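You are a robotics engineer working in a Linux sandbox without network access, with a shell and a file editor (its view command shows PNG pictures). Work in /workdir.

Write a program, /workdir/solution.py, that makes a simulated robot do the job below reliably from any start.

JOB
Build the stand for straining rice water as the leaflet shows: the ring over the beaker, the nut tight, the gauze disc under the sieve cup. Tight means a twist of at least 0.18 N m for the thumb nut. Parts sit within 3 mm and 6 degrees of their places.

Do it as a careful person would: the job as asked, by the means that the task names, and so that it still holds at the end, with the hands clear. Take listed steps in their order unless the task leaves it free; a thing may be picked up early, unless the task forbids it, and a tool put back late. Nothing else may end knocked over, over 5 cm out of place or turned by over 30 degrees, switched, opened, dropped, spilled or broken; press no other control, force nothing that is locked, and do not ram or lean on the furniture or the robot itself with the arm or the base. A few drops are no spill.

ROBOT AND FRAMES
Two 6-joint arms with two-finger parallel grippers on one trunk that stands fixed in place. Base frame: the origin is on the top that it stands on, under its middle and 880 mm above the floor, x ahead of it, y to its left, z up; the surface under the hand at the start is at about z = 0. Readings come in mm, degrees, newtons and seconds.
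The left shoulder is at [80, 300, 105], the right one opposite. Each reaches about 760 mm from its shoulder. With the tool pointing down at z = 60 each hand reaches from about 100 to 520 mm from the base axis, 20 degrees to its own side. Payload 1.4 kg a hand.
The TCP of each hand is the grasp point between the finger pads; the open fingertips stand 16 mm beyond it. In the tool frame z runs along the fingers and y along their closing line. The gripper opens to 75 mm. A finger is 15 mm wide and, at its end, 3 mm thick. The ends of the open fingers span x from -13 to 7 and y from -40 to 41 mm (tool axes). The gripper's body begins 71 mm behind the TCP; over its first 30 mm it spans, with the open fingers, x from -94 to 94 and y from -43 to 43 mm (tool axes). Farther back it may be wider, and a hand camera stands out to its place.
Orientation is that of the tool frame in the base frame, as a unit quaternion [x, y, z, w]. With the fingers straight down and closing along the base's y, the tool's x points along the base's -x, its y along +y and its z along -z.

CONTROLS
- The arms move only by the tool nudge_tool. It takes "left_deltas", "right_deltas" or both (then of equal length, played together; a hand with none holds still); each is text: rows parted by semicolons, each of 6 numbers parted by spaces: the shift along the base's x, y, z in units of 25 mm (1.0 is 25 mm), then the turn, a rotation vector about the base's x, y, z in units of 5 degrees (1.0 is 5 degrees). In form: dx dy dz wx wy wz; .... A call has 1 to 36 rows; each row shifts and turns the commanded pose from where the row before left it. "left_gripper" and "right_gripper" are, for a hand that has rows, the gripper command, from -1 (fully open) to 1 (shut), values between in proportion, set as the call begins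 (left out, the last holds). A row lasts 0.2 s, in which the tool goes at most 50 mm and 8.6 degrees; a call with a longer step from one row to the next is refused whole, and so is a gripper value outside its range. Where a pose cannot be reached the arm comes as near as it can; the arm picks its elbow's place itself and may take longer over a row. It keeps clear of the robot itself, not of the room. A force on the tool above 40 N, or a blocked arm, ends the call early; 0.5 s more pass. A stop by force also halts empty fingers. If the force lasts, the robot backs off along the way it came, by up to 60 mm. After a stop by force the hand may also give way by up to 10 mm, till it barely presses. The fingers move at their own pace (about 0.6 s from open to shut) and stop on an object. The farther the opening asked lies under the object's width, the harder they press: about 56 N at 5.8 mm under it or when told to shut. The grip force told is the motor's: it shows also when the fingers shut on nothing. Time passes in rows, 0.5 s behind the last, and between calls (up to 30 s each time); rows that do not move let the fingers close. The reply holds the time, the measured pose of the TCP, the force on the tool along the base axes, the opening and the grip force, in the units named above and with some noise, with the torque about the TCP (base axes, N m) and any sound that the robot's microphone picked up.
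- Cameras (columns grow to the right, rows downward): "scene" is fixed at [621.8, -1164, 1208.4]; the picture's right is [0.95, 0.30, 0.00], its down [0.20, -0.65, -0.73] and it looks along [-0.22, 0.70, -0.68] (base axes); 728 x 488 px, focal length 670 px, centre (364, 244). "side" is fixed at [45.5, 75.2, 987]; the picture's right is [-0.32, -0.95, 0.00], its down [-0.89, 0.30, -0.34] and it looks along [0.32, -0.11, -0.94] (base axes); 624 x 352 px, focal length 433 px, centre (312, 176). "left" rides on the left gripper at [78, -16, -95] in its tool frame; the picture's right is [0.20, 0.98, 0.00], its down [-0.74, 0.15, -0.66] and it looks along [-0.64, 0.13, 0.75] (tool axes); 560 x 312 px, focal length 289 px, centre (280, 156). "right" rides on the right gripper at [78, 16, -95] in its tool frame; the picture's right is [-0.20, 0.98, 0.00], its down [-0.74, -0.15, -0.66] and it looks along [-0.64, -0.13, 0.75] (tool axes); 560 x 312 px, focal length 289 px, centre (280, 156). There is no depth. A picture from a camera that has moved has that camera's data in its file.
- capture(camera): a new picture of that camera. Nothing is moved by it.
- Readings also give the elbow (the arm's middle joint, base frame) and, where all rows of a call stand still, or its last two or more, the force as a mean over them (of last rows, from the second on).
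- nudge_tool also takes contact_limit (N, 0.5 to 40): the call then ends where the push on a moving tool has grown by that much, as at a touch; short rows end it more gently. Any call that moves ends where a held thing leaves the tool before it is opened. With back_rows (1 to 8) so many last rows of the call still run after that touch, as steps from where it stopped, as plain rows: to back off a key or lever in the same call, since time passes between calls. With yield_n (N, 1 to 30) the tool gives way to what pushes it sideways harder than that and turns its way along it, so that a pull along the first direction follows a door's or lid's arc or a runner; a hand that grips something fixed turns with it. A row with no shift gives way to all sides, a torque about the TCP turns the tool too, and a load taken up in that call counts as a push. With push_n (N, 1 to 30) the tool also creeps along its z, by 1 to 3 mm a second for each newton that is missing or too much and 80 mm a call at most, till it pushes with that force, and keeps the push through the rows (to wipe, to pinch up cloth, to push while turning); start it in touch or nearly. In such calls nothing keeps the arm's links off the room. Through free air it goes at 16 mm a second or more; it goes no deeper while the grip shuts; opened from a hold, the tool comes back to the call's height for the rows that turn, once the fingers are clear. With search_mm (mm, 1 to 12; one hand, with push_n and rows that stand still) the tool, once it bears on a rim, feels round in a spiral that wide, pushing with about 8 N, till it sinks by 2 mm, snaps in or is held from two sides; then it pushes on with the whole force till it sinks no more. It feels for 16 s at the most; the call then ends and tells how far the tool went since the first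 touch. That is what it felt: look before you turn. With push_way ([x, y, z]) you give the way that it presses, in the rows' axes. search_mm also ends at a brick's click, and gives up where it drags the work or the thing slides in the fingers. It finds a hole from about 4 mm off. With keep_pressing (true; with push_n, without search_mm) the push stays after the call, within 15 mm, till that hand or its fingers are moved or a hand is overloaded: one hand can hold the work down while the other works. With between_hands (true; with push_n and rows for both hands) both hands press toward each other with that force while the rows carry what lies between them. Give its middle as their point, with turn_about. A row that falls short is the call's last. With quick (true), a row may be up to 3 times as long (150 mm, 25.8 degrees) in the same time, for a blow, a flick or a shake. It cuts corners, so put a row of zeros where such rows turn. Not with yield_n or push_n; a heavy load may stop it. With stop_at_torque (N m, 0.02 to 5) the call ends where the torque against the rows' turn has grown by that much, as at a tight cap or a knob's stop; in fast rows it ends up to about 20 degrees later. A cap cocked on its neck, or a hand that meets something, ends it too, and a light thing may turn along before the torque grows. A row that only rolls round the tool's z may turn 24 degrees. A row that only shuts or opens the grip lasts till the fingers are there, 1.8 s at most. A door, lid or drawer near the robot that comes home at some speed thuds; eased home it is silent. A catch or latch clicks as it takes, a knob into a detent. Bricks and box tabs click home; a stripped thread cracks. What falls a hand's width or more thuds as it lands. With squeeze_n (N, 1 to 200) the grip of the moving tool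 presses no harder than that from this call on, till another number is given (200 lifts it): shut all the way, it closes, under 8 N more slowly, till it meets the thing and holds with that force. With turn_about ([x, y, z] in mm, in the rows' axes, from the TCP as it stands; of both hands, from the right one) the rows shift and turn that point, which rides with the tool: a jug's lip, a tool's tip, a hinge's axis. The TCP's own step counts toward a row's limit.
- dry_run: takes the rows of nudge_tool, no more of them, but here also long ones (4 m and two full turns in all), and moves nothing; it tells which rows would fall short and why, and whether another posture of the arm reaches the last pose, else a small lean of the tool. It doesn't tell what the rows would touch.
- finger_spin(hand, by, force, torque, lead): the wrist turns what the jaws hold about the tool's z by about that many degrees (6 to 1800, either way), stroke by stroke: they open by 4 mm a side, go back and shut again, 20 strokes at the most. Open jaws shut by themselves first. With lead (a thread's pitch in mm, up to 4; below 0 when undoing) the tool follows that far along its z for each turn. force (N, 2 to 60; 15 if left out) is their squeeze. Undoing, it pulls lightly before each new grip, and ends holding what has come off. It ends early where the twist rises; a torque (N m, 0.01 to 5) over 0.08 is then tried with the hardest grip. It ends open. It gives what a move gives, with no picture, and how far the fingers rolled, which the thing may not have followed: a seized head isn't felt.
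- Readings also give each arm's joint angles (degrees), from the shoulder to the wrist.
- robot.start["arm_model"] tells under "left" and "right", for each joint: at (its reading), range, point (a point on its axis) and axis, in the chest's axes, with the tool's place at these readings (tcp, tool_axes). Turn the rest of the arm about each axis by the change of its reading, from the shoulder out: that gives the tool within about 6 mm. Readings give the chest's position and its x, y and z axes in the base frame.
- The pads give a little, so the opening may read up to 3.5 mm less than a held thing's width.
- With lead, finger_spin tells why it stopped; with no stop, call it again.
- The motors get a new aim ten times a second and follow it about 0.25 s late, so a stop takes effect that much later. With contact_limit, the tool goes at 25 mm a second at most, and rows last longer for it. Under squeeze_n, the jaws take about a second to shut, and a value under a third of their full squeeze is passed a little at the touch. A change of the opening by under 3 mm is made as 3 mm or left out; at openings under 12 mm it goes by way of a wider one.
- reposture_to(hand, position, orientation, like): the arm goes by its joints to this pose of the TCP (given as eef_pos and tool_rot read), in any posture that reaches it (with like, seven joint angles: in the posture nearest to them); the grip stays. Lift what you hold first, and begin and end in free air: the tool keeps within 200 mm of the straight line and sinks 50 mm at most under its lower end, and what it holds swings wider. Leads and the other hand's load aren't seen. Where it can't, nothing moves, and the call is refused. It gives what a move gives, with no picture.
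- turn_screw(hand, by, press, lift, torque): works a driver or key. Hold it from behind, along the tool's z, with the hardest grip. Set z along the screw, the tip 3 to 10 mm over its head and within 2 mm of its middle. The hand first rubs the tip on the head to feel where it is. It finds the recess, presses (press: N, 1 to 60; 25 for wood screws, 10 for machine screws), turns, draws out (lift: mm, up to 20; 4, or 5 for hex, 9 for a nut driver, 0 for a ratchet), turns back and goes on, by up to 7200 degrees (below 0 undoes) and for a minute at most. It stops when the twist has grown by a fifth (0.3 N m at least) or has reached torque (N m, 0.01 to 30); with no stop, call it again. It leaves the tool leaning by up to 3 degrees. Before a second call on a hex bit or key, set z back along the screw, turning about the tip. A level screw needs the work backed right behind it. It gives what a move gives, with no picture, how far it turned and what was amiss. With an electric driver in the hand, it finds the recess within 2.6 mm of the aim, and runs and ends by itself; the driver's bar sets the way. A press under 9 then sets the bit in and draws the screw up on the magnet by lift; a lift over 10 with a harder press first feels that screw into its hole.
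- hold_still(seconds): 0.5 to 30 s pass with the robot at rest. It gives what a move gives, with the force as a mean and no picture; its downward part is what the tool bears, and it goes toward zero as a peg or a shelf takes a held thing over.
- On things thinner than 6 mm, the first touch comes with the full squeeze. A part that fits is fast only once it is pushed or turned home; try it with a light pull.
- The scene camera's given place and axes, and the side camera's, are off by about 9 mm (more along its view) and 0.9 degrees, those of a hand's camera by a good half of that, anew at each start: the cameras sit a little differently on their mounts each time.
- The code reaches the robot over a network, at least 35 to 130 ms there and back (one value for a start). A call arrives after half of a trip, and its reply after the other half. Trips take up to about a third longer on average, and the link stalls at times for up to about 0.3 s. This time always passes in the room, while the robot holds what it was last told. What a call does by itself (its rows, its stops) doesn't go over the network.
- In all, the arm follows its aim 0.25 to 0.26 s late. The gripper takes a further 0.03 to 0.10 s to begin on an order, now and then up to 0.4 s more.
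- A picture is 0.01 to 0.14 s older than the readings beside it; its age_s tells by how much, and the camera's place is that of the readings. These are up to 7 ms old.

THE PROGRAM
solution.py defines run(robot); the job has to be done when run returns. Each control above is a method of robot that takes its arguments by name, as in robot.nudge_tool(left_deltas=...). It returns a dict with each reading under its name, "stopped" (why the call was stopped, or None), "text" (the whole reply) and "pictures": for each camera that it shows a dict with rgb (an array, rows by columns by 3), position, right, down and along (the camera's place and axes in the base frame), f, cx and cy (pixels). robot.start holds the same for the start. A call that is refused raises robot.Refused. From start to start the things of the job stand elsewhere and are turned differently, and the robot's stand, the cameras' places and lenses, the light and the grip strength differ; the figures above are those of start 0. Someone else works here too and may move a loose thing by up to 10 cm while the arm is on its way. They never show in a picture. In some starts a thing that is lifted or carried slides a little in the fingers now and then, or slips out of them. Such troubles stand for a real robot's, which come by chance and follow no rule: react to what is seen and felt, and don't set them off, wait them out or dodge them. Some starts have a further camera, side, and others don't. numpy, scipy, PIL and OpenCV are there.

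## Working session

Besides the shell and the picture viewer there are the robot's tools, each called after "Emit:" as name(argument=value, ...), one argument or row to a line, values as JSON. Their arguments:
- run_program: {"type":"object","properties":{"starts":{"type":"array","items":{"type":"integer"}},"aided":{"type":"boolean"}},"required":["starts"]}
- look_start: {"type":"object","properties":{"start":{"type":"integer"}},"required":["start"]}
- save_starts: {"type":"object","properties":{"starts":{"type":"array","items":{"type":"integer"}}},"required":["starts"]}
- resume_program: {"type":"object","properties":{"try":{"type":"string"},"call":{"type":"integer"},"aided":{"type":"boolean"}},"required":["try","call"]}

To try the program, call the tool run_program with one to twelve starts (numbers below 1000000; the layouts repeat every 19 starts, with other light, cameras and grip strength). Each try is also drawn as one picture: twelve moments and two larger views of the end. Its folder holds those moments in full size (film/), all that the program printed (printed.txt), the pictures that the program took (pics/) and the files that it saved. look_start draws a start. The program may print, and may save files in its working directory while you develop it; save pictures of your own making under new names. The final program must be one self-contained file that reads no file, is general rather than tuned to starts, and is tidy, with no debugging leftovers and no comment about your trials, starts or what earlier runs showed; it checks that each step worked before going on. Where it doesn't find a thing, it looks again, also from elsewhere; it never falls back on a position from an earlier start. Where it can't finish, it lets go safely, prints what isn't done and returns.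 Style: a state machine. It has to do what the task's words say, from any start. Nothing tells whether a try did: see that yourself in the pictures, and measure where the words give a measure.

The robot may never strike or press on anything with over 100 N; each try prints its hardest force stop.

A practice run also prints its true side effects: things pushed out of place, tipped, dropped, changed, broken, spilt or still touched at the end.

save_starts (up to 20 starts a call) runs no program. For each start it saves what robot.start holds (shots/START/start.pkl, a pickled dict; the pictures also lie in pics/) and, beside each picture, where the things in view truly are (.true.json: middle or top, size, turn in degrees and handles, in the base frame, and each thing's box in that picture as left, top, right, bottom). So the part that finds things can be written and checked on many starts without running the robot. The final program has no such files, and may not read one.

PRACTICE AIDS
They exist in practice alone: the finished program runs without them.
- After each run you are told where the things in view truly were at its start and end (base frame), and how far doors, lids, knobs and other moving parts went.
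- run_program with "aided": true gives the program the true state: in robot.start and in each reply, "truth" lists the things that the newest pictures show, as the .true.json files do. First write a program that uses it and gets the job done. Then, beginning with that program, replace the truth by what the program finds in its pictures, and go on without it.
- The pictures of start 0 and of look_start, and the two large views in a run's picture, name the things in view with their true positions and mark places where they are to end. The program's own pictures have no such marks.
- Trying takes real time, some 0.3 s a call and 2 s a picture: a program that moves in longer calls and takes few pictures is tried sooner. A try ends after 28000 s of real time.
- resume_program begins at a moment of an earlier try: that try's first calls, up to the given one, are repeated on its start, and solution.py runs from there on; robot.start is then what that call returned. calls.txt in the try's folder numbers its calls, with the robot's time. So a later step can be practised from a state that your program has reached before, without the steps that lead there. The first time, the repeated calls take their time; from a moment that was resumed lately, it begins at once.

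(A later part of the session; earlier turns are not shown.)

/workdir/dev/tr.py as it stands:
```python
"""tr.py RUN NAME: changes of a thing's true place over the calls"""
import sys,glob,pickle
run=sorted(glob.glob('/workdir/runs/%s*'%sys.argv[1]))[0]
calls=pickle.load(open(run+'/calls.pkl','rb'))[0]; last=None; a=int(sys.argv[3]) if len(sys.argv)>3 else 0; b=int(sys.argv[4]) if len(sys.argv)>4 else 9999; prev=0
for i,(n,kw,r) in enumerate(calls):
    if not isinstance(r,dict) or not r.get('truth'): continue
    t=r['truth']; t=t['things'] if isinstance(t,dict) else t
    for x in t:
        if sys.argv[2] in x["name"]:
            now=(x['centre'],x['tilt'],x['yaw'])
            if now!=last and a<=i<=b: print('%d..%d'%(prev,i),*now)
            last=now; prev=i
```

```bash
cd /workdir; cat src/70_job.py
```

```text
# --------------------------------------------------------------------------------------------------------- job

SNUG, TIGHT = .18, .42      # N m as the motors tell it, which is up to 0.15 more than the nut gets
ALLOWED = (3, 3, 6, 6)      # faults of a part on its place
LIMITS = (2.8, 2.5, 5, 4)   # faults at which it is put anew
TALLEST = 90                # how high a loose part may stand
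PATIENCE = 10               # setbacks with one part before it is given up


def within(*tolerances):
    """Weights for a miss of a pose: mm along the three axes, then degrees about them."""
    return np.diag(1 / np.array(tolerances, float))


class Job:
    """The state machine. Each state is a method that returns the next state, or None at the end."""

    def __init__(self, robot):
        self.robot = robot
        self.arms = {hand: Arm(hand, robot.start) for hand in HANDS}
        self.belief = Belief(self.arms, robot.start)
        self.eyes = Eyes(robot, self.arms, self.belief)
        self.planner = Planner(self.arms, self.belief, self.eyes)
        self.mover = Mover(robot, self.arms, self.belief, self.planner)
        self.todo, self.plan, self.cameras = list(PARTS), None, HANDS
        self.name = self.todo[0]        # the part in turn
        self.setbacks, self.failed_holds, self.eyepoints, self.nut_heights = 0, [], [], []
        self.layout = {}        # where the loose parts lay when the plan was made
        self.fumbles = 0        # setbacks with the present hold
        self.free_level = 0     # the height at which the held part is clear of where it lay

    def run(self, state):
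        while state:
            try:
                state = state()
            except (Setback, self.robot.Refused) as trouble:
                print(f'{self.name}: {trouble}')
                self.setbacks += 1
                state = self.recover if self.setbacks <= PATIENCE + 2 else self.abandon

    # ------------------------------------------------------------------------------------------------ helpers

    def seat(self, name):
        """Where a part belongs, on the thing under it as that stands or is going to stand."""
        part = PARTS[name]
        seat = (self.seat if part.base in self.todo else self.belief.pose)(part.base) @ pose(part.seat)
        square = part.base in FIXTURES or len(PARTS[part.base].headings) > 0
        return seat @ yawed(wrap(heading(seat), 90) * square - heading(seat))

    def ahead(self, name):
        """The places of the parts that are still to be put on before this one."""
        return {other: self.seat(other) for other in self.todo[:self.todo.index(name)]}

    def shut_in(self, name):
        """Whether a part would be hard to get at once those before it are in place."""
        if name not in self.todo[1:] or name not in self.belief or PARTS[name].base in self.todo:
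            return False
        now = self.planner.taking(name)[1].min()
        with self.belief.supposing(self.ahead(name)):
            return self.planner.taking(name)[1].min() > now + 2

    def candidates(self, name):
        """Yields the loose parts that lie over this one, then itself, then those that keep the hands from it."""
        belief = self.belief
        others = [other for other in self.todo if other != name and other in belief]
        lifted = place(raised(belief.pose(name), np.c_[8:30:3]), PARTS[name].mesh.samples).reshape(-1, 3)
        for other in others:
            if any((solid.distance(place(inverse(belief.pose(other)), lifted)) <= 0).sum() > 8
                   for solid in PARTS[other].bulk):
                yield other
        yield name
        for other in [] if self.planner.at_hand(name) else others:
            with belief.supposing({other: pose(-FAR * Z)}):
                blocking = self.planner.at_hand(name)
            if blocking:
                yield other

    def disturbed(self):
        """Whether a part that lay free when the plan was made has gone or shifted since."""
        return any(name not in self.belief or (norm(gap(T, self.belief.pose(name)).reshape(2, 3)) > (6, 8)).any()
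                   for name, T in self.layout.items())

    def make_plan(self, held=None, aside=False):
        name, belief = self.name, self.belief
        self.layout = {other: belief.pose(other) for other in self.todo
                       if other in belief and other not in belief.holders}
        self.plan = self.planner.plan(name, self.seat(name), held, self.failed_holds, self.ahead(name), aside)

    def faults(self, name):
        """By how much a part is off its place: sideways and in height in mm, in lean and in turn in degrees."""
        T = inverse(self.seat(name)) @ self.belief.pose(name)
        turned = min((abs(wrap(heading(T) - way)) for way in PARTS[name].headings), default=0)
        return np.array([norm(place(T, PARTS[name].mesh.centre[2] * Z)[:2]), abs(T[2, 3]), tilt(T), turned])

    def goal(self):
        return self.seat(self.name) @ yawed(self.plan.spin) if self.plan.stop is None else self.plan.stop

    def misfit(self):
        """The step from the present part's goal to where it is."""
        return gap(self.goal(), self.belief.pose(self.name))

    def tool_for(self, T):
        return T @ inverse(self.belief.values[self.name])

    def key(self):
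        """The point of the held part that meets its guide first, in the tool's frame."""
        return place(self.belief.values[self.name], PARTS[self.name].key * Z)

    def park(self, *hands):
        """Draws hands back to their sides; one that finds no way is tried again after the other."""
        for hand in hands * 2:
            joints = self.planner.resting(hand)
            if abs(joints - self.belief.joints(hand)).max() > 5:
                self.mover.visit(hand, [joints])

    def unsettle(self, spread):
        """Allows for small shifts of what has been built so far, and for the post's play in its socket."""
        built = [name for name in PARTS if name not in self.todo]
        for name in built:
            self.belief.widen(name, spread * np.array([1, 1, .6, 1, 1, 1.5]) * (.4 if name == 'post' else 1))
        self.belief.sway([name for name in built if name != 'beaker'], place(self.seat('post'), 20 * Z), spread)

    def gripping(self):
        width = self.plan.grip.width
        return max(width - 5, .5) < self.arms[self.plan.hand].width < width + 5

    def over_place(self):
        """Whether the part in turn is on or over its place."""
        T = inverse(self.seat(self.name)) @ self.belief.pose(self.name)
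        return norm(T[:2, 3]) < 12 and T[2, 3] > -6 and tilt(T) < 25

    def underside(self):
        return place(self.belief.pose(self.name), PARTS[self.name].mesh.corners)[:, 2].min()

    def watch(self):
        """Makes sure that the part is still in the hand, and finds how it lies there."""
        self.unsettle(.15)
        if not self.gripping():
            raise Setback('no longer in the hand')
        if self.eyes.look(self.cameras, self.name) is False and self.fumbles <= 2:
            raise Setback('not seen in the hand')
        if len(PARTS[self.name].headings) == 4:     # the pads turn a square part square to themselves
            held = self.belief.values[self.name]
            self.belief.values[self.name] = held @ yawed(wrap(bearing(inverse(held)), 90))

    def missing(self):
        return [name for name in PARTS if name not in self.belief]

    def views(self, targets, count):
        """Moves the cameras to one view of the target points after another, and yields the hand for each."""
        for hand in (HANDS if targets[:, 1].mean() > 0 else HANDS[::-1]) * count:
            with self.planner.keeping_above(TALLEST if self.missing() else 0):
                self.park(OTHER[hand])
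                postures = self.planner.viewpoints(hand, targets, (190, 240, 290), [self.name], tried=self.eyepoints)
                arrived = self.mover.visit(hand, postures)
            if arrived:
                self.eyepoints.append(origin(self.belief.camera(hand)[0]))
                yield hand

    def sighted(self):
        """The cameras that see the part in turn, if need be from elsewhere."""
        name = self.name
        if self.eyes.look(self.cameras, name):
            return self.cameras
        targets = place(self.belief.pose(name), PARTS[name].mesh.samples[:24])
        return next(([hand] for hand in self.views(targets, 2) if self.eyes.look([hand], name)), [])

    def pictures(self, targets):
        """Pictures of the target points from two sides."""
        kept = []
        for hand in itertools.islice(self.views(targets, 2), 2):
            self.eyes.look([hand])
            kept.append(self.eyes.keep(hand))
        return kept

    def examine(self, kept, leaning):
        """Finds the part in turn anew, in kept pictures and from two more sides."""
        name, T = self.name, self.belief.pose(self.name)
        self.belief.forget(name)
        kept = kept + self.pictures(place(T, PARTS[name].mesh.samples[:24]))
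        askew = [moved(T, np.r_[0, 0, 0, lean]) for lean in circle(18, 0, 6) if leaning]
        self.eyes.search(kept, name, origin(T), [T, *askew], leaning=leaning)

    # ------------------------------------------------------------------------------------------------- states

    def survey(self):
        """Looks at the board from both sides, and finds it and the parts."""
        found, stations = [], ((235, 215, 36, 12), (200, 230, 40, 20), (260, 260, 55, 15), (240, 150, 25, 15))
        for attempt, (x, y, yaw, pitch) in enumerate(stations):
            lost = [hand for hand in HANDS if hand not in found]
            for hand in lost:
                self.mover.command(hand, pose((x, y * SIDE[hand], 175), aim(-yaw * SIDE[hand], pitch)))
            for hand in lost:
                self.eyes.capture(hand)
                if not attempt:
                    self.eyes.find_fingers(hand)
            for hand in lost + lost[:-1]:
                if hand not in found and self.eyes.find_board(hand, 60 if found else 192):
                    found.append(hand)
        if not found:
            print('the parts board is not found')
            return self.report
        for name in PARTS:
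            self.eyes.search(found, name)
        if not self.missing() and origin(self.belief.pose('nut'))[0] > 130:     # too far off to tell how it lies
            self.name = 'nut'
            self.examine([self.eyes.keep(hand) for hand in found], False)
        return self.seek if self.missing() else self.choose

    def choose(self):
        """Decides how the part in turn is taken and put."""
        name = self.name = 'nut' if self.shut_in('nut') else self.todo[0]
        self.setbacks += .25
        if self.setbacks > PATIENCE:
            return self.withdraw
        if name not in self.belief or self.eyes.strayed and self.missing():
            return self.seek
        if PARTS[name].threaded and self.nut_heights and self.over_place():
            self.mover.reach(self.plan.hand, backed(self.nut_start()[0], 6))
            return self.stroke
        if self.over_place() and (self.faults(name) < LIMITS).all() and not PARTS[name].threaded:
            return self.advance
        for self.name in self.candidates(name):
            with contextlib.suppress(NoWay):
                self.make_plan()
                return self.approach
        self.name = name
        self.belief.forget(name)
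        raise Setback('no way to grip and place it')

    def seek(self):
        """Looks for the missing parts at one spot after another, for a lost one first where it was last."""
        name, seat, self.eyes.strayed = self.name, self.seat(self.name), False
        lost = name not in self.belief and name in self.belief.last_places
        spots = [(-110, 140), (40, 160), (-110, -140), (100, -100), (-220, 110), (-220, -100), (-40, 0), (110, 60)]
        spots = [np.r_[spot, 20] for spot in spots] + [origin(seat) + PARTS[name].entry * Z]
        last = self.belief.last_places.get(name if lost else self.missing()[0])
        if last is not None:
            spots.sort(key=lambda spot: norm(spot[:2] - last[:2]))
            spots.insert(int(norm(last[:2] - origin(seat)[:2]) < 40), np.r_[last[:2], 20])
        for spot in spots:
            kept = self.pictures(circle(60, 0, 12) + spot)
            hints = [seat, *seat @ PARTS[name].mishaps()] if norm(spot - origin(seat)) < 60 else [seat]
            for part in self.missing() if kept else ():
                if part != name or not lost:
                    self.eyes.search(kept, part)
                elif self.eyes.search(kept, name, spot, hints, leaning=True):
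                    self.examine(kept, True)
            if not self.missing():
                return self.choose
        if name in self.belief:
            return self.choose
        self.setbacks += PATIENCE // 2
        raise Setback('not found')

    def approach(self):
        """Brings the open hand before the part in two steps, and makes sure at each that the part still lies there."""
        name, hand, belief, mover = self.name, self.plan.hand, self.belief, self.mover
        self.park(OTHER[hand])
        hold = belief.pose(name) @ self.plan.hold
        if norm(gap(belief.pose(hand), hold)[:3]) > 140:
            postures, margins = self.planner.solve(hand, backed(hold, np.c_[[120, 100, 80]]))
            if mover.visit(hand, postures[margins > 3]) and self.eyes.look([hand], name) is False:
                belief.forget(name)
        if not self.disturbed():
            mover.reach(hand, backed(belief.pose(name) @ self.plan.hold, 40))
            if self.eyes.look([hand], name) is False:
                belief.forget(name)
            else:
                self.eyes.doubt([hand], name)
        return self.choose if self.disturbed() else self.grasp

    def grasp(self):
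        name, plan, belief, mover = self.name, self.plan, self.belief, self.mover
        hand = plan.hand
        mover.jaws(hand, plan.grip.opening)
        for height, weights in ((16, within(2.5, 2.5, 4, 2.5, 2.5, 2.5)), (0, within(1.3, 1.3, 2, 2, 2, 2))):
            goal = backed(belief.pose(name) @ plan.hold, height)
            mover.line(hand, goal)
            mover.trim(hand, goal, (0, 0, 10), weights, 6)
            if height and self.eyes.look([hand], name) is False:
                belief.forget(name)
            if height and self.disturbed():
                raise Setback('not where it was thought to be')
        mover.jaws(hand, 0, PARTS[name].squeeze)
        belief.attach(name, hand, plan.grip.aside)
        self.fumbles, self.free_level = 0, self.underside() + PARTS[name].draw
        if not self.gripping():
            raise Setback('missed')
        return self.lift

    def lift(self):
        name, hand = self.name, self.plan.hand
        offset = origin(self.belief.pose(name)) - origin(self.seat(name))
        guided = norm(offset[:2]) < 40 and offset[2] > -6
        rise = (origin(self.seat(name))[2] + PARTS[name].stages[0] if guided else self.free_level) - self.underside()
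        if rise > 4:
            self.mover.line(hand, raised(self.belief.pose(hand), rise), free=False)
        self.cameras = [hand]
        self.watch()
        return self.carry

    def carry(self):
        """Brings the part over its place, and the other hand's camera to where it sees that from the side."""
        name, hand, part = self.name, self.plan.hand, PARTS[self.name]
        held = replace(self.plan, hold=inverse(self.belief.values[name]))
        self.make_plan(held, self.setbacks > PATIENCE or self.fumbles > 2)
        self.park(OTHER[hand])
        goal = self.goal()
        if self.plan.stop is not None:
            self.mover.reach(hand, self.tool_for(raised(goal, 30)), 16)
            return self.set_down
        self.mover.reach(hand, self.tool_for(raised(goal, part.stages[0])), 16)
        mouth = place(goal, (part.entry + part.key) * Z)
        targets = mouth + np.vstack([circle(min(part.mesh.radius, 30), z, 8) for z in (-12, 0, 12, 24)])
        if name == 'cup':
            targets = np.vstack([targets, place(raised(goal, part.stages[-1]), CUP_HANDLE[1])])
        sight = mouth - origin(self.belief.camera(hand)[0])
        pressing = self.planner.solve(hand, self.tool_for(raised(goal, -12)))[0]
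        postures = self.planner.viewpoints(OTHER[hand], targets, (190, 230, 280, 340), (name, part.base), sight,
                                           self.eyepoints, [pressing])
        if self.mover.visit(OTHER[hand], postures):
            self.cameras = [OTHER[hand], hand]
            self.eyepoints.append(origin(self.belief.camera(OTHER[hand])[0]))
        return self.align

    def set_down(self):
        """Stands the part on the board, to take it again in a better way."""
        hand, mover = self.plan.hand, self.mover
        self.watch()
        if self.disturbed():
            raise Setback('the other parts have moved')
        goal = self.tool_for(raised(self.goal(), 8))
        mover.line(hand, goal, 4)
        mover.trim(hand, goal, self.key(), within(6, 6, 4, 1.5, 1.5, 4))
        mover.dip(hand, self.key(), self.misfit()[2] + 3, 1)
        return self.release

    def align(self):
        """Lowers the part stage by stage, and lines it up so that a dip takes it into its guide."""
        hand, part, mover = self.plan.hand, PARTS[self.name], self.mover
        stages = list(part.stages[1:])
        for _ in range(10):
            self.watch()
            if (norm(gap(self.plan.hold, inverse(self.belief.values[self.name])).reshape(2, 3)) > 7).any():
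                raise Setback('slid in the fingers')
            key, arc = self.key(), mover.arc(hand, self.key())
            goal = self.tool_for(raised(self.goal(), stages[0]))
            goal = pose((arc + Z) * (part.entry - part.stages[-1])) @ goal
            weights = within(part.slack, part.slack, 3, 2, 2, 2.5)
            weights[:2, 2] = arc[:2] / part.slack
            miss = mover.miss(hand, goal, key)
            if len(stages) == 1 and abs(weights @ miss).max() < 1:
                break
            if abs(miss[2]) > 8:
                mover.line(hand, raised(goal, 2), 4)
            if len(stages) > 1:
                stages.pop(0)
                mover.trim(hand, goal, key, within(2, 2, 4, 3, 3, 3), 3)
            else:
                mover.trim(hand, goal, key, np.diag([1.8, 1.8, 1.15, 1.4, 1.4, 1.3]) @ weights)
        return self.insert

    def insert(self):
        """Lowers the part into its guide and presses it home."""
        hand, part, mover = self.plan.hand, PARTS[self.name], self.mover
        key, goal = self.key(), self.tool_for(self.goal())

        def height():
            return -mover.miss(hand, goal, key)[2]
        mover.dip(hand, key, height() - part.entry + 4, part.push)
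        if part.threaded:
            self.watch()
            if self.misfit()[2] > part.entry - 3.5:
                mover.feel_in(hand, 4)
                self.unsettle(.5)
                self.watch()
            if norm(self.misfit()[:2]) > 2.5 or self.misfit()[2] > part.entry - 3.5:
                raise Setback('not on the stud')
            return self.screw
        if height() > part.entry - 2:
            mover.press(hand, key, part.push, 2)
        while 2.5 < height() < part.entry - 1:
            before = height()
            mover.line(hand, raised(goal, max(before - 14, -1)), 3, free=False)
            if before - height() < 2:
                break
        mover.press(hand, key, part.push)
        self.unsettle(.5)
        self.watch()
        before = np.inf
        for wiggle in (.3, .5, .5, .5, .5):
            if not 2 < self.misfit()[2] < before - .7:
                break
            before = self.misfit()[2] if wiggle > .3 else np.inf
            mover.press(hand, self.key(), part.push * 1.5, part.push * wiggle)
            self.watch()
        if self.misfit()[2] > part.entry / 2:
            raise Setback('does not go in')
        return self.release if part.base in ('foot', 'post') else self.centre

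    def centre(self):
        """Uses the play of a part in its guide to bring it over the beaker, as the stand leans a little."""
        hand = self.plan.hand
        way = (origin(self.seat('beaker')) - origin(self.goal())) * [1, 1, 0]
        shift = unit(way) * min(norm(way) + 1, PARTS[self.name].play) - self.misfit()[:3] * [1, 1, 0] + Z / 2
        self.mover.trim(hand, pose(shift) @ self.belief.pose(hand), self.key(), within(.6, .6, 1, 1.5, 1.5, 1.5), 3)
        return self.release

    def screw(self):
        """Starts the nut on its thread with the grip that carried it."""
        name, hand, belief = self.name, self.plan.hand, self.belief
        self.park(OTHER[hand])
        self.cameras, self.nut_heights = [hand], [self.misfit()[2]]
        self.plan.grip = PARTS[name].grips[0]
        belief.detach(name)
        turns = self.planner.sweep(name, hand, self.plan.grip, pose(-origin(belief.pose(name))) @ belief.pose(hand))
        self.spin(min(turns, default=-15), 2)
        return self.stroke

    def spin(self, angle, force):
        """Turns the gripped nut briskly; tells whether it went freely."""
        hand, centre = self.plan.hand, origin(self.belief.pose(self.name))
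        try:
            self.mover.swing(hand, centre, angle, free=False, force=force, stop_at_torque=.15)
        except Resistance:
            return False
        return self.arms[hand].wrench[5] < SNUG

    def nut_start(self):
        """The tool pose from which the hand can turn the nut farthest, and the bearing at which that turn ends."""
        hold = self.plan.grip.hold(0, 45)
        turns = self.planner.sweep(self.name, self.plan.hand, self.plan.grip, hold)
        if len(turns) < 5:
            raise Setback('no room to turn it')
        return yawed(turns[-1], origin(self.belief.pose(self.name))) @ hold, turns[0]

    def regrip(self, squeeze):
        """Lets go of the nut and takes it again as far back as the hand can; gives the turn that it has before it."""
        name, hand, belief, mover = self.name, self.plan.hand, self.belief, self.mover
        (start, end), centre = self.nut_start(), origin(belief.pose(name))
        mover.jaws(hand, self.plan.grip.opening)
        mover.swing(hand, centre, bearing(start) - bearing(belief.pose(hand)), raised(start, 2), 12)
        belief.reset(name, raised(self.seat(name), self.misfit()[2]), [.4, .4, .7, 1, 1, 0])
        if not self.eyes.look([hand], name) or norm(self.misfit()[:2]) > 4:
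            belief.forget(name)
            raise Setback('not seen on the stud')
        self.nut_heights.append(self.misfit()[2])
        if len(self.nut_heights) > 10 and self.nut_heights[-11] - self.nut_heights[-1] < 1:
            raise Setback('does not run down the thread')
        start = pose(origin(belief.pose(name)) - centre) @ start
        mover.trim(hand, start, (0, 0, 10), within(1.3, 1.3, 1.7, 3, 3, 4), 6)
        mover.jaws(hand, 0, squeeze)
        if not self.gripping():
            raise Setback('missed on the stud')
        return end - bearing(belief.pose(hand))

    def stroke(self):
        """Runs the nut down by one sweep of the hand."""
        return self.stroke if self.spin(self.regrip(PARTS[self.name].squeeze), 1) else self.tighten

    def tighten(self):
        """Turns the nut on in short steps with a hard grip, till the twist shows that it is tight."""
        hand, arm = self.plan.hand, self.arms[self.plan.hand]
        for _ in range(int(-self.regrip(56) / 7)):
            self.mover.swing(hand, origin(self.belief.pose(self.name)), -7, pace=3, free=False)
            if arm.wrench[5] > TIGHT:
                return self.release
        return self.tighten if arm.wrench[5] > SNUG else self.stroke

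    def let_go(self):
        """Opens the fingers and draws the hand back."""
        hand, mover = self.plan.hand, self.mover
        if self.name in self.belief.holders:
            self.belief.detach(self.name)
        mover.jaws(hand, self.plan.grip.opening)
        mover.line(hand, backed(self.belief.pose(hand), 35), free=False)
        mover.jaws(hand, WIDEST)

    def release(self):
        self.let_go()
        return self.check if self.setbacks <= PATIENCE else self.withdraw

    def check(self):
        """Sees whether the part has stayed where it was put."""
        name = self.name
        self.unsettle(.5)
        cameras = self.sighted()
        if not cameras:
            self.belief.forget(name)
            raise Setback('not seen where it was put')
        if self.misfit()[2] > 2:
            self.eyes.adopt(cameras, name, [(T, [1, 1, 1, 2, 2, 3], 1) for T in (self.belief.pose(name), self.goal())])
        if self.plan.stop is not None:
            return self.choose
        if name == 'cup' and self.eyes.handle_areas(cameras, [0]) < 250:
            for hand in self.views(place(self.belief.pose(name), CUP_HANDLE[1]), 1):
                self.eyes.look([hand], name)
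        if (self.faults(name) > LIMITS).any():
            raise Setback('does not sit right')
        return self.advance

    def advance(self):
        """Goes on to the next part."""
        self.eyes.loose.discard(self.name)
        self.todo.remove(self.name)
        self.setbacks, self.failed_holds, self.eyepoints, self.plan = 0, [], [], None
        self.park(*HANDS)
        return self.choose if self.todo else self.review

    def recover(self):
        """After a setback, goes on with the part if it is still held, and else frees the hand and looks for it anew."""
        name = self.name
        if name in self.belief.holders:
            if self.gripping():
                self.fumbles += 1
                return self.lift
            self.belief.forget(name)
        if self.plan:
            self.failed_holds.append(self.plan.hold)
            if self.arms[self.plan.hand].width < WIDEST - 5:
                self.let_go()
        if name not in self.todo or self.setbacks > PATIENCE:
            return self.withdraw
        return self.choose if name in self.belief else self.seek

    def review(self):
        """Looks the finished stand over with the hands off it; what has shifted counts as not done."""
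        self.unsettle(.7)
        for hand in self.views(place(self.belief.pose('post'), grid((-40, 40), (-140, 20), (0, 100, 200))), 1):
            self.eyes.look([hand])
        self.todo = [name for name in PARTS if (self.faults(name) > ALLOWED).any()]
        return self.withdraw

    def withdraw(self):
        self.park(*HANDS)
        return self.report

    def abandon(self):
        """The last resort: lowers a hand that holds something till it touches, lets go and lifts the hands."""
        for hand in HANDS:
            deltas, gripper = hand + '_deltas', hand + '_gripper'
            if hand in self.belief.holders.values():
                self.robot.nudge_tool(**{deltas: '; '.join(['0 0 -.3 0 0 0'] * 36)}, contact_limit=8)
            self.robot.nudge_tool(**{deltas: '0 0 0 0 0 0', gripper: -1})
            self.robot.nudge_tool(**{deltas: '; '.join(['0 0 .5 0 0 0'] * 6)})
        return self.report

    def report(self):
        print('Not done: ' + ', '.join(self.todo) if self.todo else 'The stand is built.')


def run(robot):
    job = Job(robot)
    job.run(job.survey)
```

```bash
cd /workdir; cat src/50_plan.py src/60_move.py
```

```text
# ---------------------------------------------------------------------------------------------------- planning

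@dataclass
class Plan:
    hand: str
    grip: Grip
    hold: object        # the tool in the part's frame
    spin: float = 0     # the part's turn on its place
    stop: object = None     # where it is set down for a new grasp, if it can't go to its place at once


LIMB_BALLS = 10     # so many of an arm's spheres lie on its upper arm and forearm


def backed(tools, distance):
    """Tool poses drawn back from a grasp, half along the fingers and half upward."""
    return pose(origin(tools) + distance * unit(Z - tools[..., :3, 2]), axes(tools))


@functools.lru_cache(None)
def holds(name):
    """All the grips and tool poses, in the part's frame, at which the open gripper keeps clear of the part."""
    found = []
    for grip in PARTS[name].grips:
        tools = grip.hold(*grid(grip.bearings, grip.pitches).T)
        balls = np.vstack([PALM_BALLS, np.pad(finger_points(grip.opening), ((0, 0), (0, 1)), constant_values=1)])
        room = np.min([solid.distance(place(tools, balls[:, :3])) - balls[:, 3] for solid in PARTS[name].bulk], (0, 2))
        found += [(grip, tool) for tool in tools[room > 0]]
    return found


class Planner:
    """Chooses grasps, viewpoints and ways that the arms can reach and that touch nothing."""

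    def __init__(self, arms, belief, eyes):
        self.arms, self.belief, self.eyes = arms, belief, eyes
        self.random = np.random.default_rng(0)
        self.unknown = 0        # height up to which a part that isn't found yet may stand anywhere

    @contextlib.contextmanager
    def keeping_above(self, height):
        self.unknown = height
        try:
            yield
        finally:
            self.unknown = 0

    def solve(self, hand, goals, *options):
        return self.arms[hand].chain.solve(inverse(self.belief.values['base']) @ goals, *options)

    def tools(self, hand, joints):
        return self.belief.values['base'] @ self.arms[hand].chain.tool(joints)

    def balls(self, hand, joints, openings, load=True):
        """Centres and radii of spheres that cover an arm, its fingers and what it holds."""
        chain = self.arms[hand].chain
        links = self.belief.values['base'] @ chain.links(joints)
        shoulder, elbow, wrist, side = chain.points[1:5]
        limbs = [(1, np.linspace(shoulder, elbow, 5)[1:], 48), (2, np.linspace(elbow, wrist, 7)[1:], 52),
                 (3, side[None], 44)]
        points = [finger_points(*openings)]
        for name, holder in self.belief.holders.items():
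            if load and holder == hand:
                points.append(place(self.belief.values[name], PARTS[name].mesh.samples))
        points = np.vstack(points)
        centres = [place(links[..., i, :, :], middles) for i, middles, _ in limbs]
        centres.append(place(links[..., 5, :, :] @ chain.end, np.vstack([PALM_BALLS[:, :3], points])))
        radii = [np.full(len(middles), radius) for _, middles, radius in limbs] + [PALM_BALLS[:, 3], 0 * points[:, 0]]
        return np.concatenate(centres, -2), np.concatenate(radii)

    def from_own_arm(self, hand, joints, points):
        """How far points keep from the upper arm and the shoulder's stand."""
        chain, base = self.arms[hand].chain, self.belief.values['base']
        shoulder, elbow = np.moveaxis(place(base @ chain.links(joints)[..., 1, :, :], chain.points[1:3]), -2, 0)
        offsets, bone = points - shoulder[..., None, :], (elbow - shoulder)[..., None, :]
        shares = np.clip((offsets * bone).sum(-1) / (bone ** 2).sum(-1), 0, 1)
        stand = rod(68, 0, 130, place(base, chain.points[0])[:2])
        return np.minimum(norm(offsets - shares[..., None] * bone) - 44, stand.distance(points))

    def obstacles(self, skip=()):
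        *solids, (leaflet, T) = [([solid], T) for solid, T in SURROUNDINGS]
        depths = [place(inverse(T) @ self.belief.pose(name), part.mesh.corners)[:, 0].max()
                  for name, part in PARTS.items() if name in self.belief]      # it stands behind all the parts
        solids += [(leaflet, T @ pose(min(max([0, *depths]), 22) * X)), ([rod(45, 0, 900)], self.belief.values['base'])]
        if 'top' not in skip:
            solids.append(([Block((-999, -999, -99), (999, 999, 0))], pose()))
        solids += [(thing.bulk, self.belief.pose(name)) for name, thing in THINGS.items()
                   if name in self.belief and name not in self.belief.holders and name not in skip]
        return [(bulk, inverse(T)) for bulk, T in solids]

    def clearance(self, hand, openings=(), load=True, skip=(), beside=None, coarse=False):
        """Gives a function that tells how far postures of an arm keep from each of the other things.

        Beside lists the postures of the other arm, if not its present one; coarse heeds only the arms' thick parts.
        """
        obstacles, other = self.obstacles(skip), OTHER[hand]
        beside = np.reshape([self.belief.joints(other)] if beside is None else beside, (-1, 6))
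        others, sizes = self.balls(other, beside, [self.arms[other].width])
        chosen = (sizes > 15) | (np.arange(len(sizes)) % 4 == 0) & (not coarse)
        others, sizes = others[:, chosen].reshape(-1, 3), np.tile(np.maximum(sizes[chosen], 6), len(others))

        def distances(joints, scale=1):
            centres, radii = self.balls(hand, joints, openings or [self.arms[hand].width], load)
            limbs = np.where(np.arange(len(radii)) < LIMB_BALLS, 999, 0)
            gaps = [self.from_own_arm(hand, joints, centres) + limbs, centres[..., 2] - self.unknown + limbs]
            for bulk, T in obstacles:
                local = centres @ axes(T).T + origin(T)
                gaps += [solid.distance(local) for solid in bulk]
            gaps = [(each - np.multiply.outer(scale, radii)).min(-1) for each in gaps]
            if coarse:
                centres, radii = centres[..., radii > 15, :], radii[radii > 15]
            squares = (centres ** 2).sum(-1)[..., None] - 2 * centres @ others.T + (others ** 2).sum(-1)
            apart = (np.sqrt(np.maximum(squares, 0)) - sizes - radii[:, None]).min((-1, -2), initial=999)
            return np.stack(np.broadcast_arrays(*gaps, apart - (45 if coarse else 25)), -1)
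        return distances

    def resting(self, hand):
        """The posture in which an arm is folded and swung as far out of the way as its surroundings allow."""
        postures = grid(range(-30, 16, 5), [-32], [110], [78], [90], [0])
        room = self.clearance(hand, [WIDEST], False, PARTS, beside=[])(postures).min(-1)
        return postures[np.argmax(np.minimum(room, 14))]

    def route(self, hand, goal):
        """Postures from the present one to the goal, between which the joints can move evenly."""
        chain, start, distance = self.arms[hand].chain, self.belief.joints(hand), self.clearance(hand)
        ends = np.array([start, goal])
        tips, room = origin(chain.tool(ends)), distance(ends)
        lever = np.array([7, 7, 6, 4, 3.5, 2])

        def length(corners):
            return norm(np.diff(corners, axis=0) * lever).sum()

        def clear(postures, wanted):
            needed = (room - 1 + .2 * norm(origin(chain.tool(postures))[:, None] - tips)[..., None]).min(1)
            return (distance(postures) >= np.minimum(needed, wanted)).all()

        def free(corners, wanted):
            return clear(np.vstack([np.linspace(a, b, int(norm((b - a) * lever) / 14) + 2)
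                                    for a, b in zip(corners, corners[1:])]), wanted)

        def shortened(corners, wanted):
            for _ in range(60 * (len(corners) > 2)):
                marks = np.sort(self.random.uniform(-.2, len(corners) - .8, 2)).clip(0, len(corners) - 1)
                cut = [np.array([np.interp(mark, range(len(corners)), column) for column in corners.T]) for mark in marks]
                shorter = np.array([*corners[:int(np.ceil(marks[0]))], *cut, *corners[int(marks[1]) + 1:]])
                if length(shorter) < length(corners) - 8 and free(cut, wanted):
                    corners = shorter
            return corners

        def detour(near, least=.15):
            size = self.random.uniform(least ** .5, 1) ** 2
            joints = near + size * (self.random.normal(size=6) * [14, 14, 18, 20, 12, 12] + [0, -18, 5, -5, 0, 0])
            return np.clip(joints, chain.low + 6, chain.high - 6)

        ups, downs = (chain.solve(raised(chain.tool(end), np.c_[[35, 70, 110, 160, 220]]), end, 0)[0] for end in ends)
        ways = [[detour(start + self.random.uniform(.1, .9) * (goal - start))] for _ in range(150)]
        ways += [[detour(start), detour(goal)] for _ in range(200)]
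        for up, down in itertools.product(ups, downs):
            ways += [[up, down]] + [[up, detour((up + down) / 2), down] for _ in range(6)]
        ways = [ends] + sorted((np.array([start, *way, goal]) for way in ways), key=length)
        for wanted in (25, 12):
            for corners in ways:
                if clear(corners, wanted) and free(corners, wanted):
                    return shortened(corners, wanted + 5)
        trees = [[start]], [[goal]]     # ever more free ways that lead away from either end
        for i in range(1200):
            own, other = trees[i % 2], trees[1 - i % 2]
            way = own[self.random.integers(len(own))]
            way = way + [detour(way[-1], .04)]
            if free(way[-2:], 10):
                own.append(way)
                back = min(other, key=lambda back: norm((back[-1] - way[-1]) * lever))
                if free([way[-1], back[-1]], 10):
                    return shortened(np.array(way + back[::-1])[::1 - i % 2 * 2], 15)
        raise NoWay(f'no free way for the {hand} arm')

    def strain(self, name, hand, grip, tools, rise, back=35):
        """Cost of gripping a part at each tool pose, and of coming from above or behind; infinite if it can't be."""
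        marks = np.round(tools[..., :3, :] * [50, 50, 50, 1] + .123).reshape(-1, 12)
        _, first, copies = np.unique(marks, axis=0, return_index=True, return_inverse=True)
        distinct = tools.reshape(-1, 4, 4)[first]
        cost = np.full(len(distinct), np.inf)
        fit = np.flatnonzero(distinct[:, 2, 2] < -.25)
        if len(fit):
            stations = np.array([distinct, backed(distinct, back), raised(distinct, rise)])
            joints, margins = self.solve(hand, stations[:, fit])
            margin = margins.min(0)
            fit, joints, margin = fit[margin > 3], joints[:, margin > 3], margin[margin > 3]
        if len(fit):
            openings = np.linspace(grip.width, grip.opening, 3).tolist()
            room = self.clearance(hand, openings, False, [name], [self.resting(OTHER[hand])], True)
            room, bare = room(joints, np.array([1, 1 - SPARE])[:, None, None]).min((1, 3))
            cost[fit] = np.where(bare > 0, np.maximum(1 - room / 6, 0) ** 2 + .3 * ramp(room, 22, 6), np.inf)
            cost[fit] += ramp(margin, 13, 3) ** 2
            cost[fit] += (abs(joints[0, :, 5]) / 120) ** 2 / 2 + (abs(joints[0, :, 4] - 90) / 60) ** 2 / 2
        return cost[copies.ravel()].reshape(tools.shape[:-2])

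    def costs(self, name, plans, poses, rise):
        """Strain for each of the part's poses (rows) and each plan's hold (columns)."""
        costs = []
        for (hand, grip), group in itertools.groupby(plans, lambda plan: (plan.hand, plan.grip)):
            costs.append(self.strain(name, hand, grip, poses[:, None] @ np.array([plan.hold for plan in group]), rise))
        return np.hstack(costs)

    def stops(self, name):
        """Poses in which a part can lie free on the board, and a part that lies on its side also in front of it."""
        part, obstacles = PARTS[name], self.obstacles([name, 'board', 'top'])

        def room(points):
            return np.min([solid.distance(place(T, points.reshape(-1, 3))).reshape(points.shape[:-1])
                           for bulk, T in obstacles for solid in bulk], 0)
        now = self.belief.pose(name)
        lean, askew = tilt(now), abs(tilt(pose(R=part.rests)) - tilt(now)).min() > 8
        rests = part.rests + part.tippings * int(lean > 120) + (axes(now),) * int(askew)
        lies = np.concatenate([part.lies(rest) for rest in rests])
        spots = grid(range(-100, 101, 10), range(-160, 161, 10), [BOARD_TOP])
        free, poses = np.minimum(room(spots + 5 * Z), 75) - norm(spots) / 50, []
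        for _ in range(3):
            spot = spots[np.argmax(free)]
            free[norm(spots - spot) < 70] = -99
            poses.append(pose(spot) @ lies)
        if lean > 30:
            poses += [pose((-200, y, 0)) @ lies for y in (-70, 70)]
        poses = np.concatenate(poses)
        points = place(poses, part.mesh.samples)
        beside = (points[..., 2].min(1) > BOARD_TOP / 2) | ~over_board(points, 10).any(1)
        return poses[(room(points).min(1) > 8) & beside]

    def taking(self, name, shun=()):
        """A plan for each hold, and the cost of taking the part so from where it lies."""
        plans = [Plan(hand, grip, hold) for hand in HANDS for grip, hold in holds(name)]
        extras = [plan.grip.cost + plan.hold[2, 2] / 2 + .5 + sum(norm(gap(plan.hold, T)[3:]) < 25 for T in shun)
                  for plan in plans]
        return plans, self.costs(name, plans, self.belief.pose(name)[None], PARTS[name].draw)[0] + extras

    def at_hand(self, name):
        return np.isfinite(self.taking(name)[1].min())

    def plan(self, name, seat, held=None, shun=(), ahead=(), aside=False):
        """The best way to bring a part to its seat, or to a stop on the way or aside.

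        Held is the plan of a part that is in hand, and shun lists holds that have failed. Ahead tells where other
        parts will stand when it is this one's turn.
        """
        part, now = PARTS[name], self.belief.pose(name)
        plans, taking = self.taking(name, shun)
        if held:
            plans, taking = plans + [held], np.r_[taking + np.inf, 0]
        spins = np.array(part.headings if len(part.headings) else BEARINGS)
        with self.belief.supposing(ahead):
            putting = self.costs(name, plans, seat @ yawed(spins), part.stages[0])
        putting += abs(wrap(spins + heading(seat) - heading(now)))[:, None] / 400
        spins, putting = spins[np.argmin(putting, 0)], putting.min(0)
        totals = taking + putting + (np.inf if aside or ahead else 0)
        best = np.argmin(totals)
        cost, choice = totals[best], replace(plans[best], spin=spins[best], stop=None)
        stops, firsts = self.stops(name), np.argsort(taking)[:np.isfinite(taking).sum()]
        firsts = np.r_[firsts[:40], self.random.permutation(firsts[40:])[:20 if tilt(now) < 30 else 120]]
        if cost > 2.5 and len(stops) and len(firsts):
            firsts, seconds = np.sort(firsts), np.flatnonzero(np.isfinite(putting))
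            there = taking[firsts] + self.costs(name, [plans[i] for i in firsts], stops, 30)
< truncated lines 264-272 >
...ape)
            if totals[stop, first] < cost:
                cost, choice = totals[stop, first], replace(plans[firsts[first]], stop=stops[stop])
        if not np.isfinite(cost):
            raise NoWay('no way to grip and place it')
        return choice

    def sweep(self, name, hand, grip, hold):
        """The longest run of turns about the upright through which a hand can follow a round part that it holds so."""
        turns = np.arange(-150, 151, 5) - bearing(hold)
        fits = np.isfinite(self.strain(name, hand, grip, yawed(turns, origin(self.belief.pose(name))) @ hold, 6, 6))
        runs = np.split(turns, np.flatnonzero(np.diff(fits)) + 1)[int(not fits[0])::2]
        return max(runs, key=len, default=[])

    def viewpoints(self, hand, targets, distances, hidden=(), across=None, tried=(), later=()):
        """The best postures whose camera sees the target points, if possible at right angles to the way across."""
        belief, view = self.belief, copy.copy(self.eyes.views[hand])
        yaw, pitch, reach = grid(range(-135, 136, 15), range(-25, 56, 10), distances).T
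        cameras = pose(R=aim(yaw, pitch)) @ belief.values[hand, 'mount']
        sights = axes(cameras) @ unit(np.array([0, -.15, 1]))
        cameras = pose(targets.mean(0) - reach[:, None] * sights, axes(cameras))
        tools = cameras @ inverse(belief.values[hand, 'mount'])
        joints, margin = self.solve(hand, tools)
        fit = np.flatnonzero((margin > 5) & (origin(tools)[:, 2] > 85) & (sights[:, 2] < -.25))
        room = self.clearance(hand, [WIDEST], beside=[belief.joints(OTHER[hand]), *later])(joints[fit]).min(-1)
        fit, room = fit[room > 22], room[room > 22]
        scores = -reach[fit] / 500 - ramp(room, 45, 22) * .2 - abs(sights[fit, 2] + .5) * .4
        if across is not None:
            scores -= (unit(sights[fit, :2]) @ unit(across[:2])) ** 2 * .6
        for eye in tried:
            scores -= ramp(norm(origin(cameras[fit]) - eye), 120, 0)
        bodies, ranked = self.eyes.bodies(hand, *hidden), []
        for k in np.argsort(-scores)[:40]:
            view.pose = cameras[fit[k]]
            pixels = view.pixels(targets)
            depths = view.depths(bodies + [(finger_mesh(WIDEST), tools[fit[k]])], pixels)
            seen = view.holds(pixels, 15) & (depths > view.local(targets)[:, 2])
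            landmarks = view.holds(view.pixels(place(FIXTURES['foot'].home, FIXTURES['foot'].mesh.samples)))
            ranked.append((scores[k] + 1.5 * seen.mean() + .4 * landmarks.mean(), fit[k]))
        return [joints[k] for _, k in sorted(ranked, reverse=True)[:4]]


# ------------------------------------------------------------------------------------------------------ motion

def eased(count):
    """Shares of a way that start and end gently."""
    return (1 - np.cos(np.arange(1, count + 1) / count * np.pi)) / 2


class Mover:
    """Moves the arms in joint space, leading each joint by its friction."""
    SUBSETS = np.array(list(itertools.product((0, 1), repeat=6)))[1:]
    SCATTER = np.array([.08, .2, .3, .12, .08, .15])        # of the smallest step of each joint
    REST = np.array([.55, .1, .05, .3, .55, .55])           # share of the lead that keeps a joint still

    def __init__(self, robot, arms, belief, planner):
        self.robot, self.arms, self.belief, self.planner = robot, arms, belief, planner

    def read(self, reply):
        for arm in self.arms.values():
            arm.read(reply)

    def command(self, hand, T):
        """Sets the commanded pose anew, in the base frame."""
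        arm = self.arms[hand]
        self.read(self.robot.reposture_to(hand=hand, position=origin(T).tolist(), like=arm.posture,
                                          orientation=Rotation.from_matrix(axes(T)).as_quat().tolist()))
        arm.command, arm.rows_sent = arm.chain.solve(T, arm.reading)[0], 0

    def anchor(self, hand):
        """Takes up the command again from where the tool is, after the robot has changed it."""
        arm = self.arms[hand]
        arm.command = arm.reading.copy()
        with contextlib.suppress(self.robot.Refused):
            self.command(hand, arm.pose)
        arm.way = np.sign(arm.command - arm.reading)

    def refresh(self, hand):
        """Gives the command anew as a pose, so that the errors of many rows don't add up."""
        if self.arms[hand].rows_sent > 10:
            with contextlib.suppress(self.robot.Refused):
                self.command(hand, self.arms[hand].chain.tool(self.holding_still(hand)))

    def send(self, hand, commands, **options):
        arm = self.arms[hand]
        rows = arm.rows(commands)
        for first in range(0, len(rows), 36):
            texts, ends = zip(*rows[first:first + 36])
            reply = self.robot.nudge_tool(**{hand + '_deltas': '; '.join(texts)}, **options)
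            arm.command, arm.rows_sent = ends[-1], arm.rows_sent + len(ends)
            self.read(reply)
            if reply['stopped'] or 'out of reach' in reply['text']:
                self.anchor(hand)
                if 'stop_at_torque' in options and 'torque' in (reply['stopped'] or ''):
                    raise Resistance
                if reply['stopped']:
                    raise Setback(reply['stopped'])
                raise NoWay(f'the {hand} arm fell short')

    def holding_still(self, hand, share=REST):
        arm = self.arms[hand]
        return self.belief.joints(hand) - self.belief.bias(hand) + share * arm.lead(arm.sliding)

    def jaws(self, hand, opening, squeeze=None):
        """Opens the fingers so far, or shuts them with that squeeze, with the arm's joints at rest."""
        options = {hand + '_gripper': float(1 - 2 * opening / WIDEST)}
        if squeeze:
            options['squeeze_n'] = squeeze
        if abs(self.holding_still(hand) - self.arms[hand].command).max() > 1:
            self.send(hand, [self.holding_still(hand)] * 2)
        self.send(hand, [self.arms[hand].command], **options)

    def effort(self, hand, joints, point, forces):
        """How far the commands must lead the joints for forces at a point of the tool."""
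        base, chain = self.belief.values['base'], self.arms[hand].chain
        J = axes(base) @ chain.jacobian(joints, place(chain.tool(joints), point))[1][:3]
        return forces @ J / RAD / 1000 / STIFFNESS

    def follow(self, hand, path, free=True, force=0, **options):
        """Goes along true postures; in free air it learns the joints' friction from where they end."""
        arm, bias = self.arms[hand], self.belief.bias(hand)
        if free:
            self.refresh(hand)
        anchor = turning = self.belief.joints(hand)
        commands = []
        for i, joints in enumerate(path):
            ahead = path[min(i + 1, len(path) - 1)] - anchor
            way = np.where(abs(ahead) > .12, np.sign(ahead), arm.way)
            turning, arm.way = np.where(way != arm.way, anchor, turning), way
            starting = (abs(anchor - turning) < .3) & (abs(path[-1] - turning) > .3) & (i < len(path) - 1)
            anchor = np.where((joints - anchor) * way > 0, joints, anchor)
            lead = arm.lead(arm.sliding * np.where(starting, arm.sticking, 1), joints)
            lead *= np.where(abs(path - turning).max(0) > .12, 1, self.REST)
            commands.append(anchor - bias + lead + self.effort(hand, joints, (0, 0, 0), -force * Z))
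        self.send(hand, commands, **options)
        lags = arm.command + bias - self.belief.joints(hand)
        if free and abs(lags).max() > 5:
            self.anchor(hand)
            raise Setback(f'the {hand} arm is held up')
        for j in np.flatnonzero(free & (abs(anchor - turning) > 1.5)):
            side = int(arm.way[j] > 0)
            arm.sliding[side, j] += .3 * (np.clip(lags[j] / arm.lead()[j], .4, 2.2) - arm.sliding[side, j])

    def travel(self, hand, goal, pace=24):
        """Goes to a posture by a free way, at about that many mm a row."""
        corners = self.planner.route(hand, goal)
        lengths = np.r_[0, np.cumsum(norm(np.diff(corners, axis=0) * [6, 6, 5, 4, 4, 4]))]
        marks = eased(int(lengths[-1] / pace) + 3) * lengths[-1]
        self.follow(hand, np.array([np.interp(marks, lengths, column) for column in corners.T]).T)

    def visit(self, hand, postures):
        """Goes to the first of the postures that there is a free way to; tells whether there is one."""
        for joints in postures:
            with contextlib.suppress(NoWay):
                self.travel(hand, joints)
                return True
        return False

    def reach(self, hand, goal, pace=24):
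        joints, margin = self.planner.solve(hand, goal)
        if margin < 1:
            raise Setback(f'out of the {hand} arm\'s reach')
        self.travel(hand, joints, pace)

    def glide(self, hand, poses, **options):
        """Goes through tool poses, or as near to them as the joints' limits allow."""
        self.follow(hand, self.planner.solve(hand, poses, self.belief.joints(hand), 0)[0], **options)

    def line(self, hand, goal, pace=6, free=True):
        """Moves the tool straight to a pose."""
        tool = self.belief.pose(hand)
        step = gap(tool, goal)
        shares = eased(int(max(norm(step[:3]), 3 * norm(step[3:])) / pace) + 3)
        self.glide(hand, moved(tool, np.outer(shares, step)), free=free)

    def swing(self, hand, centre, angle, goal=None, pace=8, **options):
        """Turns the tool about the upright through a point, blending into the goal if there is one."""
        shares = eased(int(abs(angle) / pace) + 2)
        turns = yawed(angle * shares, centre) @ pose(-centre)
        tool = self.belief.pose(hand)
        step = np.zeros(6) if goal is None else gap(tool, inverse(turns[-1]) @ goal)
        self.glide(hand, turns @ moved(tool, np.outer(shares, step)), **options)

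    def jacobian(self, hand, key):
        """Shift of a point of the tool, and the tool's turn, for one degree of each joint."""
        base, chain, joints = self.belief.values['base'], self.arms[hand].chain, self.belief.joints(hand)
        J = chain.jacobian(joints, place(chain.tool(joints), key))[1]
        return np.vstack([axes(base) @ J[:3], axes(base) @ J[3:]])

    def miss(self, hand, goal, key):
        """The step that brings a point of the tool, and the tool's axes, to where they are at the goal."""
        tool = self.belief.pose(hand)
        return np.r_[place(goal, key) - place(tool, key), gap(tool, goal)[3:]]

    def trim(self, hand, goal, key, weights, rounds=8):
        """Steps the fewest joints till each weighted miss is under 1; key is the tool's point that counts."""
        arm = self.arms[hand]
        for _ in range(rounds):
            before, miss = self.belief.joints(hand), weights @ self.miss(hand, goal, key)
            if abs(miss).max() < 1:
                return True
            self.refresh(hand)
            J = weights @ self.jacobian(hand, key) * self.SUBSETS[:, None]
            Jt = np.swapaxes(J, 1, 2)
            steps = np.linalg.solve(Jt @ J + .1 * np.eye(6), (Jt @ miss)[..., None])[..., 0]
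            scatter = (norm(Jt) * (self.SCATTER + .2 * np.minimum(abs(steps), 1))) ** 2
            caution = .5 if abs(miss[3:]).max() < 1.2 else .1       # a turn is worth a rougher step
            step = steps[np.argmin(norm((J @ steps[..., None])[..., 0] - miss) ** 2 + caution * scatter.sum(1))]
            active, large = abs(step) > .02, abs(step) > .7
            arm.way = np.where(active, np.sign(step), arm.way)
            rest, slide = self.holding_still(hand), self.holding_still(hand, 1) + step
            kick = self.holding_still(hand, 0) + arm.lead(arm.sliding * arm.sticking) + np.where(large, step, 2 * step)
            commands = [np.where(large, kick, rest), np.where(large, slide, np.where(active, kick, rest)),
                        np.where(large, slide, rest + step)]
            self.send(hand, commands + [rest + step] * int(large.any()))
            short = (before + step - self.belief.joints(hand)) * arm.way
            for j in np.flatnonzero(active):
                at, lead, stuck = (int(arm.way[j] > 0), j), abs(arm.lead()[j]), short[j] > .7 * abs(step[j])
                if stuck or not large[j]:
                    change = (np.clip(short[j], -.4, .25) + .2 * stuck) / lead / arm.sliding[at]
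                    arm.sticking[at] = np.clip(arm.sticking[at] + change, .8, 2.4)
                else:
                    arm.sliding[at] = np.clip(arm.sliding[at] + .7 * min(short[j], .2) / lead, .4, 2.2)
        return abs(weights @ self.miss(hand, goal, key)).max() < 1

    def arc(self, hand, key):
        """How a point of the tool moves for each mm that the shoulder joint alone lowers it."""
        shift = self.jacobian(hand, key)[:3, 1]
        return shift / -shift[2]

    def dip(self, hand, key, depth, force):
        """Lowers the tool by the shoulder joint alone, so that the other joints' friction keeps its way exact.

        Tells whether it got that deep before the push rose to the force.
        """
        arm = self.arms[hand]
        end = self.belief.joints(hand)[1] - depth / self.jacobian(hand, key)[2, 1]
        arm.way[1] = 1
        lead = arm.lead(arm.sliding)[1]
        most = 1.35 * lead + self.effort(hand, self.belief.joints(hand), key, -force * Z)[1]
        command = self.holding_still(hand)
        command[1] = self.holding_still(hand, .8)[1]
        for _ in range(12):
            left, here = end - self.belief.joints(hand)[1], self.holding_still(hand, 0)[1]
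            if left < .1 or command[1] - here > most:
                break
            step = np.eye(6)[1] * np.clip(here + lead + left - command[1], .25, .7)
            self.send(hand, [command + step / 2, command + step])
            command = command + step
        return end - self.belief.joints(hand)[1] < .2

    def feel_in(self, hand, radius):
        """Lets the robot feel for a hole under what the hand holds."""
        self.read(self.robot.nudge_tool(**{hand + '_deltas': '0 0 0 0 0 0; 0 0 0 0 0 0'}, push_n=6,
                                        push_way=[0, 0, -1], search_mm=radius))
        self.anchor(hand)

    def press(self, hand, key, force, wiggle=0):
        """Pushes a point of the tool straight down for a moment, if asked with a sideways force that circles."""
        arm = self.arms[hand]
        forces = np.outer([.35, .7, 1, 1], -force * Z)
        if wiggle:
            forces = np.vstack([forces, np.tile(circle(wiggle, -force, 6), (2, 1)), forces[-1]])
        sinking = np.linalg.lstsq(self.jacobian(hand, key), np.r_[-Z, 0, 0, 0], rcond=None)[0]
        arm.way = np.sign(sinking)
        start = self.holding_still(hand, ramp(abs(sinking), 0, .05))
        with contextlib.suppress(NoWay):
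            self.send(hand, start + self.effort(hand, self.belief.joints(hand), key, forces))
        self.send(hand, [self.holding_still(hand, .3)] * 2)
```

```bash
cd /workdir; python3 dev/tr.py 033_start68 'sieve cup' | head -20; ./L 033_start68 0 104 200 | grep -E 'cup' | grep -E 'search|TRUE.*cup|look . cup' | head; ls runs/033_start68 | head -20
```

```text
0..0 [415.0, -57.0, 29.0] 0 0.0
128..129 [417.0, -57.0, 30.0] 5 0.0
131..132 [419.0, -61.0, 33.0] 27 5.0
132..133 [418.0, -61.0, 33.0] 27 5.0
134..135 [417.0, -60.0, 33.0] 26 4.0
135..136 [417.0, -60.0, 33.0] 26 5.0
138..139 [416.0, -60.0, 33.0] 26 5.0
140..141 [415.0, -60.0, 33.0] 26 5.0
142..143 [415.0, -59.0, 33.0] 26 5.0
146..147 [413.0, -53.0, 32.0] 22 -3.0
 6 search cup True [7.7 -151.8 12 0 0.2 0.9] TRUE [30 -152 29] t0 y0.0 err [-0.1 0.5 -0.1] t0 | cup=0.60(1.8) cup=0.59(1.8) cup=0.53(1.6) cup=0.51(1.5)
 87 look lr beaker True misfit [0 -0.9 31 -0.2 -0.1 0.3] slip [0 -0.1 0 0 0.1 -0.1] TRUE [20 -28 99] t0 y-61.0 err [0 -0.7 0.5] t0 | fix=0.50 fix=0.42 beak=0.35(1.4) cup=0.53 cup=0.51
 92 look lr beaker True misfit [-0.2 0.1 11.1 -0.4 0.5 0] slip [0 0 0.1 -0.1 0.1 -0.2] TRUE [20 -27 79] t1 y-62.0 err [0.2 -0.6 0.6] t1 | fix=0.49 fix=0.40 fix=0.39 beak=0.34(1.4) cup=0.52 cup=0.52
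calls.pkl
calls.txt
film
film.png
log.txt
pics
points.pkl
printed.txt
solution.py
```

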